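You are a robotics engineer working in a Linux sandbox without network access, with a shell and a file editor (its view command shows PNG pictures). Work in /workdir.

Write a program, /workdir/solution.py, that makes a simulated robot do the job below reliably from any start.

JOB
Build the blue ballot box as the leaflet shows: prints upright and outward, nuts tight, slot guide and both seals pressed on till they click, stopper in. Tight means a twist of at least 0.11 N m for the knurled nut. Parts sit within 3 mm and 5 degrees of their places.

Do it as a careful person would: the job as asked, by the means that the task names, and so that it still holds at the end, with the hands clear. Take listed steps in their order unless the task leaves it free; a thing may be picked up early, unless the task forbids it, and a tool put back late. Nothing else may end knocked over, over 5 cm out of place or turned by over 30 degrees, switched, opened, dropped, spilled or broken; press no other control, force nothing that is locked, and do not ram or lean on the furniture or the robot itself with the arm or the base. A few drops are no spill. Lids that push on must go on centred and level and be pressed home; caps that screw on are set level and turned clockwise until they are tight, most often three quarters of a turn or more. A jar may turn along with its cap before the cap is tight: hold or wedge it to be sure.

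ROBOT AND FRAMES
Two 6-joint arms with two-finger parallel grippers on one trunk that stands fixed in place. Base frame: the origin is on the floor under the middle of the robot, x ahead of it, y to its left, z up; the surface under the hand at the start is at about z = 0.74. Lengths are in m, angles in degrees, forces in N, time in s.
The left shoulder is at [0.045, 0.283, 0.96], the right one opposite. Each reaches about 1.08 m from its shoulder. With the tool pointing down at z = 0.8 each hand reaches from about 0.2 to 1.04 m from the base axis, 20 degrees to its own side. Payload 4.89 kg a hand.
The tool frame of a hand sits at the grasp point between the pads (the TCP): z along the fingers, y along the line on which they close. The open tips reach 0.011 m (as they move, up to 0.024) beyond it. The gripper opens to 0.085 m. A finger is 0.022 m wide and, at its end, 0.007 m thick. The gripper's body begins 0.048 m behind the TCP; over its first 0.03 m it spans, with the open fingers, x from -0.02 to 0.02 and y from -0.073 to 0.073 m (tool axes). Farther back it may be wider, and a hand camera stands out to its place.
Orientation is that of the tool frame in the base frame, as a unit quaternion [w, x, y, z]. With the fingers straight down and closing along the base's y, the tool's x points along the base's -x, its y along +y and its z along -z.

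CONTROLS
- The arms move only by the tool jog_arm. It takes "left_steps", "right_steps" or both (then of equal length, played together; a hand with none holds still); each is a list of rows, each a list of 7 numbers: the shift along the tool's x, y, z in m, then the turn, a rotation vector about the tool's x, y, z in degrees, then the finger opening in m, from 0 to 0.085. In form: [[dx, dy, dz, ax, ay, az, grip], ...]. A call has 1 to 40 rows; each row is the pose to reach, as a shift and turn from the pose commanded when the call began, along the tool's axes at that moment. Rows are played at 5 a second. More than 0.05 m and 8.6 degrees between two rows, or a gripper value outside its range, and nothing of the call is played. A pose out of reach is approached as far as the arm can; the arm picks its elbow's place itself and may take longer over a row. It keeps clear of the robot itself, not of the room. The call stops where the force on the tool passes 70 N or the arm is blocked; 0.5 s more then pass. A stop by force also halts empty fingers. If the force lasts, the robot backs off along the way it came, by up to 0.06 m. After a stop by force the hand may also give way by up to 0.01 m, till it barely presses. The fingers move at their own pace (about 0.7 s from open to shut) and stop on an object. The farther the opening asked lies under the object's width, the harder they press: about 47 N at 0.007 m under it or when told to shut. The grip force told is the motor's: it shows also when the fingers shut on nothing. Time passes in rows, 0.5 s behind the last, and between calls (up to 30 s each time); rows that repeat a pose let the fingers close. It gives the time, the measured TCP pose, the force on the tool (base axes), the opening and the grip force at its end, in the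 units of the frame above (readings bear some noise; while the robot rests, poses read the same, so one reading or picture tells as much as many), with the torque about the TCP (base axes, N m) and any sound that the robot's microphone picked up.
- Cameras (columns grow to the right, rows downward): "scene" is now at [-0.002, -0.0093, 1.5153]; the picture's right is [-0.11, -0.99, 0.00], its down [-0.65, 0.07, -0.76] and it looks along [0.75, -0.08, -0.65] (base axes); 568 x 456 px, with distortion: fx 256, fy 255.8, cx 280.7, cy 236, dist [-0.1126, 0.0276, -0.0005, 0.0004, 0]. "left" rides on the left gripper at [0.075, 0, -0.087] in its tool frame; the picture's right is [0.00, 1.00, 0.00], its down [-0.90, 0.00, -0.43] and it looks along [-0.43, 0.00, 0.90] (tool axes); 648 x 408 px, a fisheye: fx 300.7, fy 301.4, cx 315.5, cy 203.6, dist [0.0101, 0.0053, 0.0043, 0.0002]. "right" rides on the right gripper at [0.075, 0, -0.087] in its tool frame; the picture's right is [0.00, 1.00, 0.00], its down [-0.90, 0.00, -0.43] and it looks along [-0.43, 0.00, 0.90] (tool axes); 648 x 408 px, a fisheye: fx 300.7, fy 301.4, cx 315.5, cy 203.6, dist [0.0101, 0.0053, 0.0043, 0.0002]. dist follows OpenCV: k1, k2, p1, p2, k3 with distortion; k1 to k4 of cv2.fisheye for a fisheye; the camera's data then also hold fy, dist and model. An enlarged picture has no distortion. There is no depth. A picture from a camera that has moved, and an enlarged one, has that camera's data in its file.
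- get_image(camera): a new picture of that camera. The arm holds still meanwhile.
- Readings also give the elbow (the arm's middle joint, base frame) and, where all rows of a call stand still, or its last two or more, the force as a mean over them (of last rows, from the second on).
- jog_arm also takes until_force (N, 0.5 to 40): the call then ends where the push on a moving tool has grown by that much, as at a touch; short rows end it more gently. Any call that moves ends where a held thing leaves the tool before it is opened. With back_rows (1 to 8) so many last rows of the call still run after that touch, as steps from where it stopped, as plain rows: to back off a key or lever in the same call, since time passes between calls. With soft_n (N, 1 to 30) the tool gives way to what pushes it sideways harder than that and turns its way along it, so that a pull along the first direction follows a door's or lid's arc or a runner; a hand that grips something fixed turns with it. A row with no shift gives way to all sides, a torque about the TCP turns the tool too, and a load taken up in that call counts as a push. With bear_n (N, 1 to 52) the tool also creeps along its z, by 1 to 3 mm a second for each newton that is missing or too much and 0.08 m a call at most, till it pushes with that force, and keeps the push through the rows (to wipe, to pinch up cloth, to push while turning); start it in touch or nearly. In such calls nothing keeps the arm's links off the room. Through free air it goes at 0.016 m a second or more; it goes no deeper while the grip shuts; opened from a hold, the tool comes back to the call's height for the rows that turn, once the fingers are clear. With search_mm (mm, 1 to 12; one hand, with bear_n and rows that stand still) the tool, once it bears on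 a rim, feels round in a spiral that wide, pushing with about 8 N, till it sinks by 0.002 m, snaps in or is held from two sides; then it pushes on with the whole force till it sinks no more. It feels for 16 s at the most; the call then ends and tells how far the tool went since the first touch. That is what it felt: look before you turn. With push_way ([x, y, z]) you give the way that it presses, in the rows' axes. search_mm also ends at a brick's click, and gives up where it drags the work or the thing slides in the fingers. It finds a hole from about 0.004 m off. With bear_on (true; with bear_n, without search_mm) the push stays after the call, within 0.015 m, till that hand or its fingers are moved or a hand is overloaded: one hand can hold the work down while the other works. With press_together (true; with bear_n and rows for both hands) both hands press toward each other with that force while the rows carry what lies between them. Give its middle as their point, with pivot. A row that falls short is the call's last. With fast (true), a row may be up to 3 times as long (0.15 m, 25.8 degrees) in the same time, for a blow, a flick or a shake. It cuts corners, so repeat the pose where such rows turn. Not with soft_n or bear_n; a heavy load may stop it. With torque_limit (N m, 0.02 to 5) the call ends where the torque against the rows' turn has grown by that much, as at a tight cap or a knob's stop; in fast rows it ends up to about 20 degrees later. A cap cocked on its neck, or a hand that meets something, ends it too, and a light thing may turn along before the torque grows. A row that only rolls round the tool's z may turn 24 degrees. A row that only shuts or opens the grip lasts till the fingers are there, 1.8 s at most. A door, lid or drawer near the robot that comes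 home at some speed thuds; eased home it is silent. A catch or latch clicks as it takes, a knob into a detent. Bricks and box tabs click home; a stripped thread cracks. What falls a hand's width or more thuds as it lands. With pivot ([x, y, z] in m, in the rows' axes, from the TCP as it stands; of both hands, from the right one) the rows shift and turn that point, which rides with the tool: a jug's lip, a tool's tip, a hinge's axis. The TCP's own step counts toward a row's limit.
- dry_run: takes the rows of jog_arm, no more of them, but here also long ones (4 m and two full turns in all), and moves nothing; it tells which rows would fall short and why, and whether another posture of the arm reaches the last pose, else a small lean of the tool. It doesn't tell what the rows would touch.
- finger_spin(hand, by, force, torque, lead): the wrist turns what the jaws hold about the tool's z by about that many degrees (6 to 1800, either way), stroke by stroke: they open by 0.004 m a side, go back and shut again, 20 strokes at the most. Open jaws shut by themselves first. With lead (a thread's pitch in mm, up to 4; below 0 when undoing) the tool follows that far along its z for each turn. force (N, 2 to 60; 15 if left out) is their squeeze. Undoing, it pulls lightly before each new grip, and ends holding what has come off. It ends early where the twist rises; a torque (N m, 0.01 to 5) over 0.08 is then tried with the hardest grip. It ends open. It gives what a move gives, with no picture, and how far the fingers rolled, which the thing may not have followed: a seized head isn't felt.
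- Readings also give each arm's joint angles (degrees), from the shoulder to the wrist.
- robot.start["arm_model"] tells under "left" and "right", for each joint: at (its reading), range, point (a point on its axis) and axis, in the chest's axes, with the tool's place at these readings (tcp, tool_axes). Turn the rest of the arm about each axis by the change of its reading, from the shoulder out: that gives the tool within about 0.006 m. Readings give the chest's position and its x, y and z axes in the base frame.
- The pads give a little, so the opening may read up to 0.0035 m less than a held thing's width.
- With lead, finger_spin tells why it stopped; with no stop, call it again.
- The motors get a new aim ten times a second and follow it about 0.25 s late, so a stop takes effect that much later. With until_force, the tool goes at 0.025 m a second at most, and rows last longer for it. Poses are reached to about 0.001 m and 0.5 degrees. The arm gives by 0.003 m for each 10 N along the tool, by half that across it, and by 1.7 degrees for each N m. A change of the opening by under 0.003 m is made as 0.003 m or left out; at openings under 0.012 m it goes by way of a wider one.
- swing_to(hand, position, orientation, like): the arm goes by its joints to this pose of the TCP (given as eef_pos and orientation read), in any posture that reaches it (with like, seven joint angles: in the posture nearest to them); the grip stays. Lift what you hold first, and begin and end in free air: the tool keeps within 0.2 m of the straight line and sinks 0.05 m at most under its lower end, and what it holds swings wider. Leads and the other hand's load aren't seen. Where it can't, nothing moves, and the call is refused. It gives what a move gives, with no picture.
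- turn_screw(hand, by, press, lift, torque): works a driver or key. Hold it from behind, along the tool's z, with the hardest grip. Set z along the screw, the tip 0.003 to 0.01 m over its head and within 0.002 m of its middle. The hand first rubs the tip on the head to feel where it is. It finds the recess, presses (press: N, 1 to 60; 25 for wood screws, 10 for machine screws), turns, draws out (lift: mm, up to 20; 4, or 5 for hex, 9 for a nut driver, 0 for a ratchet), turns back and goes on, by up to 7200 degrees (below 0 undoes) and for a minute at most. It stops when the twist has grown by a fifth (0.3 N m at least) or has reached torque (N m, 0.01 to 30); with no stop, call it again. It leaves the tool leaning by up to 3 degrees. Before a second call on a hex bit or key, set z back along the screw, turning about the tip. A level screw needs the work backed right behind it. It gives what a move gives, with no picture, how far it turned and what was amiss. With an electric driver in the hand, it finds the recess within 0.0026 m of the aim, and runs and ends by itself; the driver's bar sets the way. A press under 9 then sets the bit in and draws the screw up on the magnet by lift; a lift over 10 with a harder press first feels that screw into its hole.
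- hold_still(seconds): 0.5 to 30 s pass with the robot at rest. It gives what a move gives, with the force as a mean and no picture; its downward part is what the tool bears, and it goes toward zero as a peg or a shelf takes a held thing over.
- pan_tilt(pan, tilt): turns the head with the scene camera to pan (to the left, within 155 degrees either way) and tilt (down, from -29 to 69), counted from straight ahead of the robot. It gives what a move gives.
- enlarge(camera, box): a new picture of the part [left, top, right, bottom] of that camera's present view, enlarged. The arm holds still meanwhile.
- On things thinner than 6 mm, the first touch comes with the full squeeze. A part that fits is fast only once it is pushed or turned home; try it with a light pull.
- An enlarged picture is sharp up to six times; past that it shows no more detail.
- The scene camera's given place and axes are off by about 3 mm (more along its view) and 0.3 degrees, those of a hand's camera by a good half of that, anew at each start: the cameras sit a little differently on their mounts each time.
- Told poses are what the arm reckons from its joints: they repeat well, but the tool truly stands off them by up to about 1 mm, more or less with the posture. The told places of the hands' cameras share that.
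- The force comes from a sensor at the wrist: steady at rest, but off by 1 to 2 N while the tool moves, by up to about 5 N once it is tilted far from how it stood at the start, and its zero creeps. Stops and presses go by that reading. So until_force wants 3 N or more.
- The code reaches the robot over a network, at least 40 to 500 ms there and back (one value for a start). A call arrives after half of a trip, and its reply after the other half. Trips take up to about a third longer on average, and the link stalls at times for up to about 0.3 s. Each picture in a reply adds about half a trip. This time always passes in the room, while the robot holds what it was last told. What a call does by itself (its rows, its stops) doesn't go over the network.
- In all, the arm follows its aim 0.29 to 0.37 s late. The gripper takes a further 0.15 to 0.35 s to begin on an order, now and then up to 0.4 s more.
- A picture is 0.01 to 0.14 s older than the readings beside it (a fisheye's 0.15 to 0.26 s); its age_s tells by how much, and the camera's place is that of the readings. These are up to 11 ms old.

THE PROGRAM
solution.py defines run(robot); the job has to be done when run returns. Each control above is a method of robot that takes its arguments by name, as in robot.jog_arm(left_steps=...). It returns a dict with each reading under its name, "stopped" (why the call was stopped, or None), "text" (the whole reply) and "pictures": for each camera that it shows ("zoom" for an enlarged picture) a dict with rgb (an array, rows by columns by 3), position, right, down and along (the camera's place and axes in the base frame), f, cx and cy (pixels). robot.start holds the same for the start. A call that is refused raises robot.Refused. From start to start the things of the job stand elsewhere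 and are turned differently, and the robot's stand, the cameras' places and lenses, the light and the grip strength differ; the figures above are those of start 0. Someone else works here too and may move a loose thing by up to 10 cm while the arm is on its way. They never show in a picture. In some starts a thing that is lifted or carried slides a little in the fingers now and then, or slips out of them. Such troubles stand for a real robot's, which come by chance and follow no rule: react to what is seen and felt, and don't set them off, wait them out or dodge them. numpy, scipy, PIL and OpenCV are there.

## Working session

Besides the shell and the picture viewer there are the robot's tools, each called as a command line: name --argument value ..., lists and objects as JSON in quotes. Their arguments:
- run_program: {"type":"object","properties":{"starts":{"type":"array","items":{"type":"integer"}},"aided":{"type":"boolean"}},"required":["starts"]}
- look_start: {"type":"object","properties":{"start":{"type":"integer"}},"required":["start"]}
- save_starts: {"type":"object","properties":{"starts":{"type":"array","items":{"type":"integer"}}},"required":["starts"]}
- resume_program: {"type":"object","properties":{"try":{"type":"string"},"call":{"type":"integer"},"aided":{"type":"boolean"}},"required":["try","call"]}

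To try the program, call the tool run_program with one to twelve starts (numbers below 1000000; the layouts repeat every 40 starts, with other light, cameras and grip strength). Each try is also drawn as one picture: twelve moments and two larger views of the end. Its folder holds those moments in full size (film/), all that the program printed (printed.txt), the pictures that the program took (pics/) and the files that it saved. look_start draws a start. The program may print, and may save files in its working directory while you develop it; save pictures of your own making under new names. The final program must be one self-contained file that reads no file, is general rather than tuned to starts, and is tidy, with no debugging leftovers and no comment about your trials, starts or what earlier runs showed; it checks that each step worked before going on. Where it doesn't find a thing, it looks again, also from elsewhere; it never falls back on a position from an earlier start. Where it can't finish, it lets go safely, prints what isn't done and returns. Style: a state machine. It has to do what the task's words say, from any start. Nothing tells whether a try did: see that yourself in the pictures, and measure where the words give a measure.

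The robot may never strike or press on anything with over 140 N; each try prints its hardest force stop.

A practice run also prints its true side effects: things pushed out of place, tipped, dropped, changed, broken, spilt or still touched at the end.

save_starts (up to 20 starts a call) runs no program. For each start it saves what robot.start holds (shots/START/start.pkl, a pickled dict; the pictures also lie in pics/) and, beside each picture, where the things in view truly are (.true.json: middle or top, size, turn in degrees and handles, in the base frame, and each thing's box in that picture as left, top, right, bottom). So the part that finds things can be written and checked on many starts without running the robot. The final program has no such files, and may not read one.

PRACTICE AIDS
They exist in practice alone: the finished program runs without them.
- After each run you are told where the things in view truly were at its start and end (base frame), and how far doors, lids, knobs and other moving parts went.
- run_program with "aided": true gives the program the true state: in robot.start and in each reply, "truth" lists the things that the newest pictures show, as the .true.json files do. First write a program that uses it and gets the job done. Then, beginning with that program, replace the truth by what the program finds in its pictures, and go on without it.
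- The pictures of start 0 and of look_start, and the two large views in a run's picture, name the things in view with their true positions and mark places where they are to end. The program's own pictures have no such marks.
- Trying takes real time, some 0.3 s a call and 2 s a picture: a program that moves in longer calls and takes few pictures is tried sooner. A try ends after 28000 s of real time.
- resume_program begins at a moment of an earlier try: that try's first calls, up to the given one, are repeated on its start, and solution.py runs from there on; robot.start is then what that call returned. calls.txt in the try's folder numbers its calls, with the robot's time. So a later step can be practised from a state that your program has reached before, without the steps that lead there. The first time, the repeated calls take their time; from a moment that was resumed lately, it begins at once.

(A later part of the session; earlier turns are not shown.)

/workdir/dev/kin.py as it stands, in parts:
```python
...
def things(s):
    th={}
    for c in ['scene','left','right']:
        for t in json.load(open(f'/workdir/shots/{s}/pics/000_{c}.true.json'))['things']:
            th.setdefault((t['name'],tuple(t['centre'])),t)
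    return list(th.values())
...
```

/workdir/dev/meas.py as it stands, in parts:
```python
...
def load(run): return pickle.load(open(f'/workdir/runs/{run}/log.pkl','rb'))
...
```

run_program --starts '[0]'

```text
start 0: the program ran to its end; ended at 22 s after 10 calls; force stops 0; side effects: none; picture: runs/008_start0/film.png
truly, at the start (base frame, m): ballot box base middle [0.918, -0.116, 0.816], turned -83.0 degrees; corner post middle [0.698, 0.254, 0.805], turned -79.0 degrees; corner post middle [0.709, 0.199, 0.805], turned -79.0 degrees; corner post middle [0.719, 0.144, 0.805], turned -79.0 degrees; corner post middle [0.73, 0.089, 0.805], turned -79.0 degrees; window panel middle [0.865, 0.16, 0.803], turned -83.0 degrees; window panel middle [0.901, 0.164, 0.803], turned -83.0 degrees; printed panel middle [0.936, 0.169, 0.803], turned -83.0 degrees; printed panel middle [0.972, 0.173, 0.803], turned -83.0 degrees; ballot box top plate middle [0.972, -0.366, 0.76], turned 89.0 degrees; slot stopper middle [0.946, -0.51, 0.754], turned 1.0 degrees; slot guide middle [0.798, -0.396, 0.749], turned -167.0 degrees; knurled nut middle [0.768, -0.02, 0.747], turned -22.0 degrees; red seal middle [0.724, -0.271, 0.748], turned 46.0 degrees; knurled nut middle [0.838, -0.272, 0.747], turned 56.0 degrees; red seal middle [0.847, -0.533, 0.748], turned -142.0 degrees
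truly, at the end (base frame, m): ballot box base middle [0.918, -0.116, 0.816], turned -83.0 degrees; corner post middle [0.701, 0.243, 0.805], turned -79.0 degrees; corner post middle [0.711, 0.188, 0.805], turned -79.0 degrees; corner post middle [0.722, 0.133, 0.805], turned -79.0 degrees; corner post middle [0.732, 0.078, 0.805], turned -79.0 degrees; window panel middle [0.866, 0.155, 0.803], turned -83.0 degrees; window panel middle [0.901, 0.164, 0.803], turned -83.0 degrees; printed panel middle [0.936, 0.169, 0.803], turned -83.0 degrees; printed panel middle [0.972, 0.173, 0.803], turned -83.0 degrees; ballot box top plate middle [0.972, -0.366, 0.76], turned 89.0 degrees; slot stopper middle [0.946, -0.51, 0.754], turned 1.0 degrees; slot guide middle [0.798, -0.396, 0.749], turned -167.0 degrees; knurled nut middle [0.768, -0.02, 0.747], turned -22.0 degrees; red seal middle [0.724, -0.271, 0.748], turned 46.0 degrees; knurled nut middle [0.838, -0.272, 0.747], turned 56.0 degrees; red seal middle [0.847, -0.533, 0.748], turned -142.0 degrees
go left [0.8438 0.2783 0.95  ] err [ 0.4 -0.1 -0.1] stop None F [-1.3, 1.0, 1.3] gap 0.0
go left [0.845  0.2684 0.769 ] err [ 1.   2.4 10.1] stop None F [-3.7, 4.4, 21.6] gap 0.0
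go left [0.8493 0.2336 0.769 ] err [ 0.3 -0.8  7.7] stop None F [-9.1, 1.0, 30.8] gap 0.0
clock: 8.4
left_eef_pos: [0.8496, 0.2328, 0.7767]
left_orientation: [0.192, 0.637, 0.733, -0.143]
left_contact_force: [-9.1, 1.0, 30.8]
left_wrist_torque: [3.41, -0.19, 0.94]
left_finger_gap: 0.0
left
go left [0.845  0.2684 0.78  ] err [ 1.8 -0.4  1.6] stop None F [-13.4, -5.9, 41.7] gap 0.0
go left [0.8438 0.2783 0.95  ] err [  0.8  20.6 -23.3] stop None F [-1.8, 1.0, 1.0] gap 0.0
go left [0.6854 0.3187 0.95  ] err [ 0.5  0.7 -0.2] stop None F [-1.0, 0.6, 0.9] gap 0.0
go left [0.6863 0.3138 0.769 ] err [-1.5 -0.9  0.3] stop None F [-1.0, 0.8, 1.0] gap 0.0
go left [0.693  0.2795 0.769 ] err [0.7 1.  0.5] stop None F [-2.0, 3.5, 3.7] gap 0.0
clock: 18.6
left_eef_pos: [0.6937, 0.2805, 0.7695]
left_orientation: [0.199, 0.615, 0.745, -0.166]
left_contact_force: [-2.0, 3.5, 3.7]
left_wrist_torque: [-0.01, -0.14, 0.11]
left_finger_gap: 0.0
lef
go left [0.6863 0.3138 0.78  ] err [-0.9 -1.3 -1. ] stop None F [-1.4, 1.4, 0.2] gap 0.0
go left [0.6854 0.3187 0.95  ] err [-0.1 -0.2  0.5] stop None F [-1.4, 0.9, 0.7] gap 0.0
```

View /workdir/tmp/a.png

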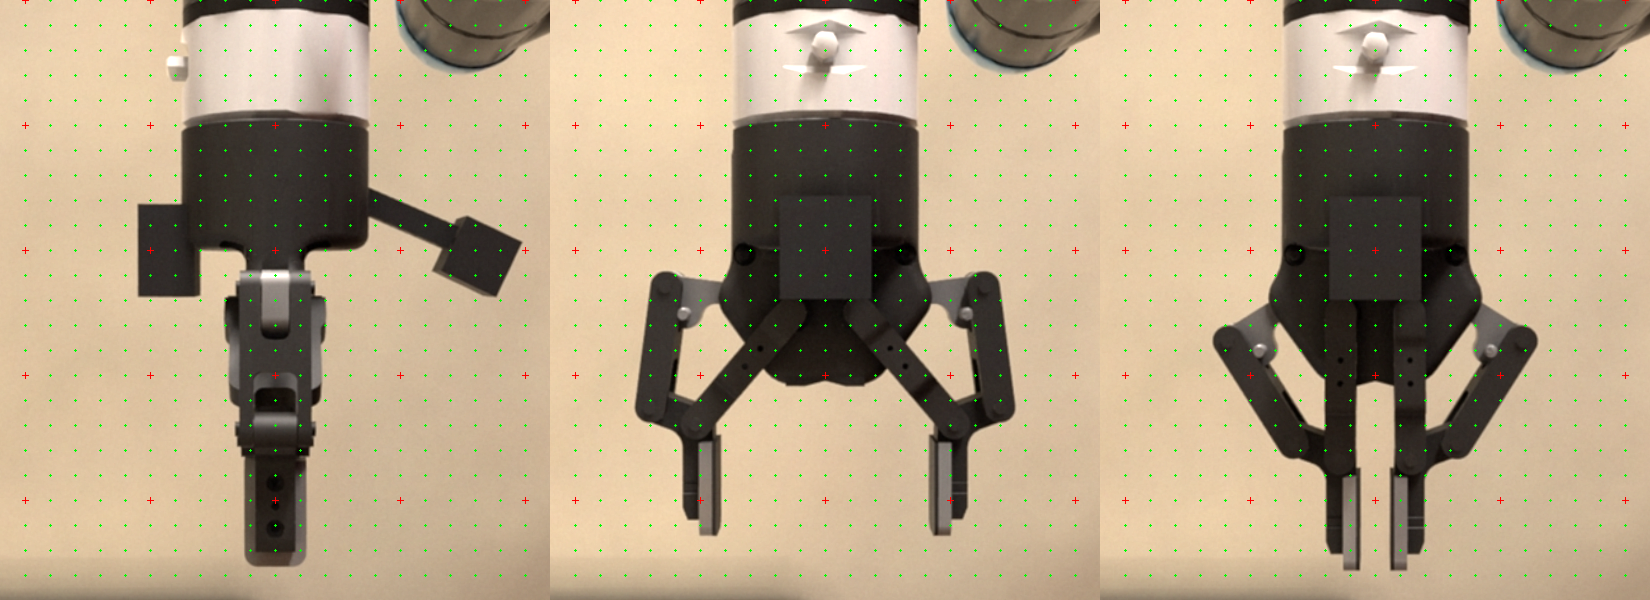

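```bash
cd /workdir
cat > dev/p1_geom.py <<'EOF'
"""Builds the blue ballot box with two arms and their hand cameras.

The right hand fits every part. The left hand fetches the panels and passes them over.
Parts are found by colour or shape, then measured by fitting their edges in enlarged pictures.
Poses are 4 x 4 matrices in the base frame; lengths are in m, angles in degrees.
"""
import itertools

import cv2
import numpy as np
from scipy.spatial import ConvexHull
from scipy.spatial.transform import Rotation

# ---------------------------------------------------------------- poses

MM = 0.001
TABLE = 0.74
UP = np.array([0.0, 0.0, 1.0])


def at(x=0.0, y=0.0, z=0.0):
    T = np.eye(4)
    T[:3, 3] = x, y, z
    return T


def turned(rotvec):
    T = np.eye(4)
    T[:3, :3] = cv2.Rodrigues(np.radians(np.asarray(rotvec, float)))[0]
    return T


def rx(angle):
    return turned([angle, 0, 0])


def ry(angle):
    return turned([0, angle, 0])


def rz(angle):
    return turned([0, 0, angle])


def inv(T):
    out = np.eye(4)
    out[:3, :3] = T[:3, :3].T
    out[:3, 3] = -T[:3, :3].T @ T[:3, 3]
    return out


def apply(T, points):
    return np.asarray(points, float) @ T[:3, :3].T + T[:3, 3]


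def norm(v):
    return np.linalg.norm(v, axis=-1)


def unit(v):
    return v / np.maximum(norm(v), 1e-12)[..., None]


def rotvec_of(T):
    return Rotation.from_matrix(T[:3, :3]).as_rotvec(degrees=True)


def nudge(step):
    """The pose made of a shift (first three numbers) and a rotation vector (last three)."""
    return at(*step[:3]) @ turned(step[3:])


def yaw_of(T):
    return np.degrees(np.arctan2(T[1, 0], T[0, 0]))


def lean_of(T):
    return np.degrees(np.arccos(np.clip(T[2, 2], -1, 1)))


def apart(A, B):
    return norm(A[:3, 3] - B[:3, 3])


def wrap(angle, period=360.0):
    return (angle + period / 2) % period - period / 2


DOWN = ry(180)


def pointing(yaw, tilt=0.0):
    """A tool that points down, then swung by tilt away from its camera's side."""
    return rz(yaw) @ ry(-tilt) @ DOWN


# ---------------------------------------------------------------- solids

class Solid:
    """A convex body: its faces hide things, and its edges show in pictures."""

    def __init__(self, points):
        self.points = np.asarray(points, float)
        hull = ConvexHull(self.points)
        normals = hull.equations[:, :3]
        edges = [(*np.delete(hull.simplices[i], k), i, j)
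                 for i, near in enumerate(hull.neighbors) for k, j in enumerate(near)
                 if j > i and normals[i] @ normals[j] < 1 - 1e-7]
        a, b, i, j = np.array(edges).T
        self.a, self.b, self.n1, self.n2 = self.points[a], self.points[b], normals[i], normals[j]
        self.planes = np.unique(np.round(hull.equations, 7), axis=0)
        self.low, self.high = self.points.min(0), self.points.max(0)

    def edges(self, eye):
        """Ends and outward directions of the outline and the sharp creases seen from eye."""
        f1 = ((eye - self.a) * self.n1).sum(1) > 0
        f2 = ((eye - self.a) * self.n2).sum(1) > 0
        seen = (f1 != f2) | (f1 & f2 & ((self.n1 * self.n2).sum(1) < 0.8))
        return self.a[seen], self.b[seen], unit(self.n1 + self.n2)[seen]

    def hides(self, points, eye, grow):
        """Which sight lines from points to eye pass through the body grown by that much."""
        start = points @ self.planes[:, :3].T + self.planes[:, 3] - grow
        end = self.planes[:, :3] @ eye + self.planes[:, 3] - grow
        rise = end - start
        cross = -start / np.where(np.abs(rise) < 1e-12, 1e-12, rise)
        enter = np.where(rise < 0, cross, 0).max(1).clip(0)
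        leave = np.where(rise >= 0, cross, 1).min(1).clip(None, 1)
        return enter < leave


def block(x, y, z):
    """A box from ranges in mm; a single number means plus and minus that."""
    spans = [s if isinstance(s, tuple) else (-s, s) for s in (x, y, z)]
    return Solid(np.array(list(itertools.product(*spans))) * MM)


def circle(radius, z, x=0.0, y=0.0, sides=32):
    a = np.arange(sides) * 2 * np.pi / sides
    return np.stack([x + radius * np.cos(a), y + radius * np.sin(a), np.full(sides, z)], 1) * MM


def lathe(profile, x=0.0, y=0.0, sides=32):
    """A round body from (radius, height) pairs in mm."""
    return Solid(np.vstack([circle(r, z, x, y, sides) for r, z in profile]))


def rectangle(x, y, z):
    (x0, x1), (y0, y1) = [s if isinstance(s, tuple) else (-s, s) for s in (x, y)]
    return np.array([[x0, y0, z], [x1, y0, z], [x1, y1, z], [x0, y1, z]]) * MM


class Shape:
    """A part's model: solids, and outlines of holes in faces that look along its z."""

    def __init__(self, solids, holes=(), bulk=None):
        self.solids, self.holes = list(solids), list(holes)
        self.points = np.vstack([s.points for s in self.solids])
        self.low, self.high = self.points.min(0), self.points.max(0)
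        self.corners = np.array(list(itertools.product(*zip(self.low, self.high))))
        bulk = bulk or self.solids
        self.middles = np.array([(s.low + s.high) / 2 for s in bulk])
        self.halves = np.array([(s.high - s.low) / 2 for s in bulk])

    def boxes(self, pose):
        """Its bulk as rows of middle, half sizes and axes."""
        axes = np.tile(pose[:3, :3].T.ravel(), (len(self.middles), 1))
        return np.hstack([apply(pose, self.middles), self.halves, axes])


def clearance(first, second):
    """The gap between two sets of boxes, capped at 5 cm; negative where they overlap."""
    if not len(first) or not len(second):
        return 0.05
    reach = [np.abs(s[:, 6:].reshape(-1, 3, 3) * s[:, 3:6, None]).sum(1) for s in (first, second)]
    spread = np.abs(first[:, None, :3] - second[None, :, :3]) - reach[0][:, None] - reach[1][None]
    i, j = np.nonzero(spread.max(2) < 0.05)
    if not len(i):
        return 0.05
    a, b = first[i], second[j]
    A, B = a[:, 6:].reshape(-1, 3, 3), b[:, 6:].reshape(-1, 3, 3)
    crosses = np.cross(A[:, :, None], B[:, None]).reshape(-1, 9, 3)
    crosses = np.where(norm(crosses)[..., None] > 1e-3, unit(crosses), A[:, :1])
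    axes = np.concatenate([A, B, crosses], 1)
    gaps = (np.abs(axes @ (b[:, :3] - a[:, :3])[..., None])
            - np.abs(axes @ A.transpose(0, 2, 1)) @ a[:, 3:6, None]
            - np.abs(axes @ B.transpose(0, 2, 1)) @ b[:, 3:6, None])
    return float(min(0.05, gaps.max(1).min()))


EOF
cat > dev/p3_vision.py <<'EOF'
# ---------------------------------------------------------------- pictures

class View:
    """An enlarged picture, with the camera's pose and what may hide things in it."""

    def __init__(self, picture, camera):
        self.rgb = picture["rgb"].astype(np.float32)
        self.smooth = cv2.GaussianBlur(self.rgb, (0, 0), 0.8)
        self.f = picture["f"]
        self.centre = np.array([picture["cx"], picture["cy"]])
        self.size = np.array(self.rgb.shape[1::-1])
        self.camera = camera
        self.screens = []
        self.fields = {}
        grain = (self.rgb - self.smooth)[::3, ::3]
        self.faint = max(0.9, 0.6 * float(np.median(norm(grain))))

    @property
    def eye(self):
        return self.camera[:3, 3]

    def project(self, points):
        local = (points - self.eye) @ self.camera[:3, :3]
        return local[..., :2] / np.maximum(local[..., 2:], 1e-3) * self.f + self.centre

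    def inside(self, uv, border=0):
        return ((uv >= border) & (uv <= self.size - 1 - border)).all(-1)

    def on_level(self, uv, z):
        """Where the sight lines through these pixels meet the height z."""
        flat = (np.asarray(uv, float) - self.centre) / self.f
        rays = np.concatenate([flat, np.ones_like(flat[..., :1])], -1) @ self.camera[:3, :3].T
        return self.eye + rays * (z - self.eye[2]) / rays[..., 2:]

    def pixel(self, point):
        """The size of a pixel at that point."""
        return float((point - self.eye) @ self.camera[:3, 2]) / self.f

    def hidden(self, points, screens, grow):
        out = np.zeros(len(points), bool)
        for shape, pose in screens:
            back = inv(pose)
            local, eye = apply(back, points), apply(back, self.eye)
            for solid in shape.solids:
                out |= solid.hides(local, eye, grow)
        return out

    def edge_field(self, blur):
        """Strength and direction of the edges, as a doubled angle, spread over blur pixels."""
        if 0 not in self.fields:
            gx = cv2.Sobel(self.smooth, cv2.CV_32F, 1, 0) / 8
            gy = cv2.Sobel(self.smooth, cv2.CV_32F, 0, 1) / 8
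            xx, yy, xy = (gx * gx).sum(2), (gy * gy).sum(2), (gx * gy).sum(2)
            self.fields[0] = np.dstack([xx - yy, 2 * xy]) / (xx + yy + (3 * self.faint) ** 2)[..., None]
        blur = max(1, round(blur))
        if blur not in self.fields:
            self.fields[blur] = cv2.GaussianBlur(self.fields[0], (0, 0), blur)
        return self.fields[blur]


def sample(image, uv):
    """The image's values at pixel places given as rows by columns by 2."""
    uv = uv.astype(np.float32)
    return cv2.remap(image, uv[..., 0], uv[..., 1], cv2.INTER_LINEAR)


def outline(view, shape, pose, screens, spacing=5.0):
    """Points and directions along the shape's visible edges, in its own frame."""
    eye = apply(inv(pose), view.eye)
    pieces = [s.edges(eye)[:2] for s in shape.solids]
    pieces += [(h, np.roll(h, -1, 0)) for h in shape.holes if eye[2] > h[0, 2]]
    a, b = (np.vstack(p) for p in zip(*pieces))
    length = norm(view.project(apply(pose, a)) - view.project(apply(pose, b))).clip(0, 3000)
    ends = np.cumsum(length)
    marks = np.arange(spacing / 2, ends[-1], spacing)
    k = np.searchsorted(ends, marks)
    points = b[k] - (b - a)[k] * ((ends[k] - marks) / length[k])[:, None]
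    ways = unit(b - a)[k]
    keep = view.inside(view.project(apply(pose, points)), 4)
    points, ways = points[keep], ways[keep]
    placed = apply(pose, points)
    keep = ~view.hidden(placed, [(shape, pose)], -0.05 * MM)
    keep &= ~view.hidden(placed, view.screens + list(screens), 0.7 * MM)
    return points[keep], ways[keep]


def across(view, pose, points, ways):
    """Pixel places of edge points, and the directions across the edges there."""
    uv = view.project(apply(pose, points))
    along = unit(view.project(apply(pose, points + ways * 1e-4)) - uv)
    return uv, along[:, ::-1] * [1, -1]


def edge_offsets(view, uv, normals, reach):
    """How far along each normal the likeliest edge lies; nan where there is none."""
    steps = np.arange(-np.ceil(reach) - 2, np.ceil(reach) + 2.1, 0.5)
    line = uv[:, None] + normals[:, None] * steps[:, None]
    side = (normals[:, ::-1] * [1, -1])[:, None]
    profile = sum(sample(view.smooth, line + side * k) for k in (-2, -1, 0, 1, 2)) / 5
    slope = norm(profile[:, 4:] - profile[:, :-4]) / 2
    slope[~view.inside(line[:, 2:-2], 3)] = 0
    before, here, after = slope[:, :-2], slope[:, 1:-1], slope[:, 2:]
    steps = steps[3:-3]
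    peak = (here >= before) & (here > after) & (here > view.faint) & (before * after > 0)
    merit = peak * np.sqrt(here) * np.exp(-(steps / reach) ** 2)
    rows, k = np.arange(len(uv)), merit.argmax(1)
    bend = (before - 2 * here + after)[rows, k]
    fine = 0.25 * (before - after)[rows, k] / np.minimum(bend, -1e-6)
    return np.where(peak[rows, k], steps[k] + fine, np.nan)


def refine(views, shape, pose, spread, screens=(), reach=6.0, prior=None):
    """Fits the shape's pose to the edges; also gives the share of its edges that were seen.

    spread tells how far the pose may be from the prior, along and about the shape's axes.
    """
    prior = pose if prior is None else prior
    spread = np.asarray(spread, float)
    probes = np.array([nudge(s) for s in np.diag([1e-5] * 3 + [5e-3] * 3)])
    share = 0.0
    for span in (reach, reach, 0.7 * reach, 0.5 * reach, 2.5, 2.0, 2.0):
        span = max(span, 2.0)
        found, total = [], 0
        for view in views:
            points, ways = outline(view, shape, pose, screens)
            if len(points):
                uv, normals = across(view, pose, points, ways)
                offset = edge_offsets(view, uv, normals, span)
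                ok = np.isfinite(offset)
                found.append((view, points[ok], normals[ok], uv[ok] + normals[ok] * offset[ok, None]))
                total += len(points)
        if sum(len(f[1]) for f in found) < 8:
            return pose, 0.0

        def misses(T):
            return np.concatenate([((v.project(apply(T, p)) - goal) * n).sum(1) for v, p, n, goal in found])

        for _ in range(3):
            miss = misses(pose)
            slope = np.stack([(misses(pose @ P) - miss) for P in probes], 1) / ([1e-5] * 3 + [5e-3] * 3)
            weight = 1 / (1 + (miss / (0.3 * span)) ** 2) ** 2 * min(1.0, 150 / len(miss))
            off = inv(prior) @ pose
            drift = np.concatenate([off[:3, 3], rotvec_of(off)]) / spread
            J = slope * spread
            step = np.linalg.solve(J.T @ (J * weight[:, None]) + np.eye(6), -J.T @ (weight * miss) - drift)
            pose = pose @ nudge(step * spread)
        share = float((np.abs(misses(pose)) < 1.0).sum()) / max(total, 30)
    return pose, share


def rank(view, shape, poses, screens, blur):
    """Scores poses that lie near each other by how well the edges follow the shape."""
    middle = poses[len(poses) // 2]
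    points, ways = outline(view, shape, middle, screens)
    if not len(points):
        return np.zeros(len(poses))
    pick = np.linspace(0, len(points) - 1, min(len(points), 250)).astype(int)
    points, ways = points[pick], ways[pick]
    turn, shift = poses[:, :3, :3].transpose(0, 2, 1), poses[:, None, :3, 3]
    uv = view.project(points @ turn + shift)
    u, v = np.moveaxis(unit(view.project((points + ways * 1e-4) @ turn + shift) - uv), -1, 0)
    field = sample(view.edge_field(blur), uv)
    return (field[..., 0] * (v * v - u * u) - field[..., 1] * 2 * u * v).mean(1)


def locate(views, shape, pose, spread, screens=(), tries=4):
    """Searches for the shape within twice the spread of that pose, and fits it."""
    spread = np.asarray(spread, float)
    view = views[0]
    points = outline(view, shape, pose, screens)[0]
    if not len(points):
        return pose, 0.0
    uv = view.project(apply(pose, points))
    travel = np.array([np.percentile(norm(view.project(apply(pose @ nudge(2 * s), points)) - uv), 80)
                       for s in np.diag(spread)])
    pitch = 3.0
    while np.prod(2 * np.round(travel / pitch) + 1) > 5000:
        pitch *= 1.1
    axes = [np.linspace(-2 * s, 2 * s, 2 * n + 1) if n else [0.0]
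            for s, n in zip(spread, np.round(travel / pitch).astype(int))]
    steps = np.array(list(itertools.product(*axes)))
    poses = np.tile(np.eye(4), (len(steps), 1, 1))
    poses[:, :3, :3] = Rotation.from_rotvec(steps[:, 3:], degrees=True).as_matrix()
    poses[:, :3, 3] = steps[:, :3]
    poses = pose @ poses
    score = rank(view, shape, poses, screens, pitch / 2)
    cells = steps / (2 * spread) * travel / pitch
    fits = []
    while len(fits) < tries and np.isfinite(score.max()):
        k = score.argmax()
        fits.append(refine([view], shape, poses[k], spread, screens, 1.2 * pitch, pose))
        score[np.abs(cells - cells[k]).max(1) < 1.6] = -np.inf
    best = max(fits, key=lambda fit: fit[1])
    return refine(views, shape, best[0], spread, screens, 4.0, pose) if len(views) > 1 else best


EOF
cd dev; python3 - <<'EOF'
import pickle,numpy as np
np.set_printoptions(precision=4,suppress=True,linewidth=200)
for s in range(0,40,7):
    d=pickle.load(open(f'../shots/{s}/start.pkl','rb'))
    for h in('left','right'):
        m=d['arm_model'][h]; C=np.array(d['chest axes']).T; R=C@np.array(m['tool_axes']).T; p=d['pictures'][h]
        print(s,h,R.T@(p['position']-d[h+'_eef_pos']),R.T@p['along'],R.T@p['right'], C@m['tcp']+d['chest position']-d[h+'_eef_pos'])
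EOF
```

```text
0 left [ 0.0756 -0.0002 -0.0858] [-0.4313 -0.0016  0.9022] [-0.0009  1.      0.0014] [ 0.0001 -0.     -0.0001]
0 right [ 0.0741 -0.0007 -0.0878] [-0.4311 -0.0015  0.9023] [-0.001   1.      0.0013] [ 0.0001 -0.     -0.0002]
7 left [ 0.0755 -0.0004 -0.0858] [-0.4314  0.0004  0.9022] [0.0008 1.     0.    ] [ 0.0001 -0.0001  0.    ]
7 right [ 0.0739 -0.0007 -0.088 ] [-0.4312  0.0005  0.9022] [ 0.0003  1.     -0.0004] [ 0.0001 -0.      0.    ]
14 left [ 0.0758 -0.0004 -0.0859] [-0.4312 -0.      0.9023] [ 0.0001  1.     -0.    ] [0.     0.0001 0.0001]
14 right [ 0.0742 -0.0008 -0.0881] [-0.4314  0.      0.9022] [ 0.0002  1.     -0.    ] [-0.0001 -0.0001 -0.    ]
21 left [ 0.0755 -0.0001 -0.0861] [-0.4296 -0.0009  0.903 ] [-0.0002  1.      0.0009] [0.0002 0.0001 0.0002]
21 right [ 0.0741 -0.0008 -0.0882] [-0.4295 -0.0009  0.903 ] [0.0002 1.     0.0011] [-0.0002 -0.      0.0002]
28 left [ 0.0757  0.     -0.0858] [-0.4299 -0.001   0.9029] [-0.0006  1.      0.0007] [-0.      0.0001 -0.    ]
28 right [ 0.0746 -0.0005 -0.0878] [-0.4299 -0.001   0.9029] [-0.0007  1.      0.0007] [-0.     -0.      0.0002]
35 left [ 0.0759 -0.0003 -0.086 ] [-0.429   0.      0.9033] [0.0006 1.     0.0002] [ 0.0002 -0.      0.0001]
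35 right [ 0.074  -0.0008 -0.0879] [-0.4288 -0.0003  0.9034] [0.0005 1.     0.0005] [ 0.     -0.0001  0.    ]
```

```bash
cd /workdir && ls -la . dev tmp runs
```

```text
.:
total 40
drwxr-xr-x  8 agent agent 4096 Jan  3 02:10 .
drwxr-xr-x 22 root  root  4096 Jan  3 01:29 ..
drwxr-xr-x  2 agent agent 4096 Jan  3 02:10 dev
drwxr-xr-x  2 agent agent 4096 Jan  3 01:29 pics
drwxr-xr-x  8 agent agent 4096 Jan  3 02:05 runs
drwxr-xr-x 42 agent agent 4096 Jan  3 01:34 shots
-rw-r--r--  1 agent agent 3659 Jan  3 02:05 solution.py
drwxr-xr-x  3 agent agent 4096 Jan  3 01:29 start0
drwxr-xr-x  2 agent agent 4096 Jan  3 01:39 tmp

dev:
total 64
drwxr-xr-x 2 agent agent 4096 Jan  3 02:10 .
drwxr-xr-x 8 agent agent 4096 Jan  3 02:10 ..
-rw-r--r-- 1 agent agent 1587 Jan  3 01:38 e1.py
-rw-r--r-- 1 agent agent 1918 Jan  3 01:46 e2.py
-rw-r--r-- 1 agent agent 1606 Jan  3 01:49 e3.py
-rw-r--r-- 1 agent agent 1065 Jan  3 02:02 e4.py
-rw-r--r-- 1 agent agent  664 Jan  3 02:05 e5.py
-rw-r--r-- 1 agent agent 1326 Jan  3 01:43 kin.py
-rw-r--r-- 1 agent agent 2995 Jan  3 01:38 lib0.py
-rw-r--r-- 1 agent agent 1123 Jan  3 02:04 meas.py
-rw-r--r-- 1 agent agent  779 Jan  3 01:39 mont.py
-rw-r--r-- 1 agent agent 6337 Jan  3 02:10 p1_geom.py
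-rw-r--r-- 1 agent agent 9032 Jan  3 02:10 p3_vision.py

runs:
total 32
drwxr-xr-x 8 agent agent 4096 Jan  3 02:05 .
drwxr-xr-x 8 agent agent 4096 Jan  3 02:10 ..
drwxr-xr-x 4 agent agent 4096 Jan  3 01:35 003_start0
drwxr-xr-x 4 agent agent 4096 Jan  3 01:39 004_start0
drwxr-xr-x 4 agent agent 4096 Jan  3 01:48 005_start0
drwxr-xr-x 4 agent agent 4096 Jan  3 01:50 006_start0
drwxr-xr-x 4 agent agent 4096 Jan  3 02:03 007_start0
drwxr-xr-x 4 agent agent 4096 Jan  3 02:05 008_start0

tmp:
total 16088
drwxr-xr-x 2 agent agent    4096 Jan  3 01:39 .
drwxr-xr-x 8 agent agent    4096 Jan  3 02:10 ..
-rw-r--r-- 1 agent agent  860848 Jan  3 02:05 a.png
-rw-r--r-- 1 agent agent  878904 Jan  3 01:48 b.png
-rw-r--r-- 1 agent agent  622646 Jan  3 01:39 c.png
-rw-r--r-- 1 agent agent 3465517 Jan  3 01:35 m0.png
-rw-r--r-- 1 agent agent 3548770 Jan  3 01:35 m1.png
-rw-r--r-- 1 agent agent 3438383 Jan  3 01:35 m2.png
-rw-r--r-- 1 agent agent 3630990 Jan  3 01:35 m3.png
```

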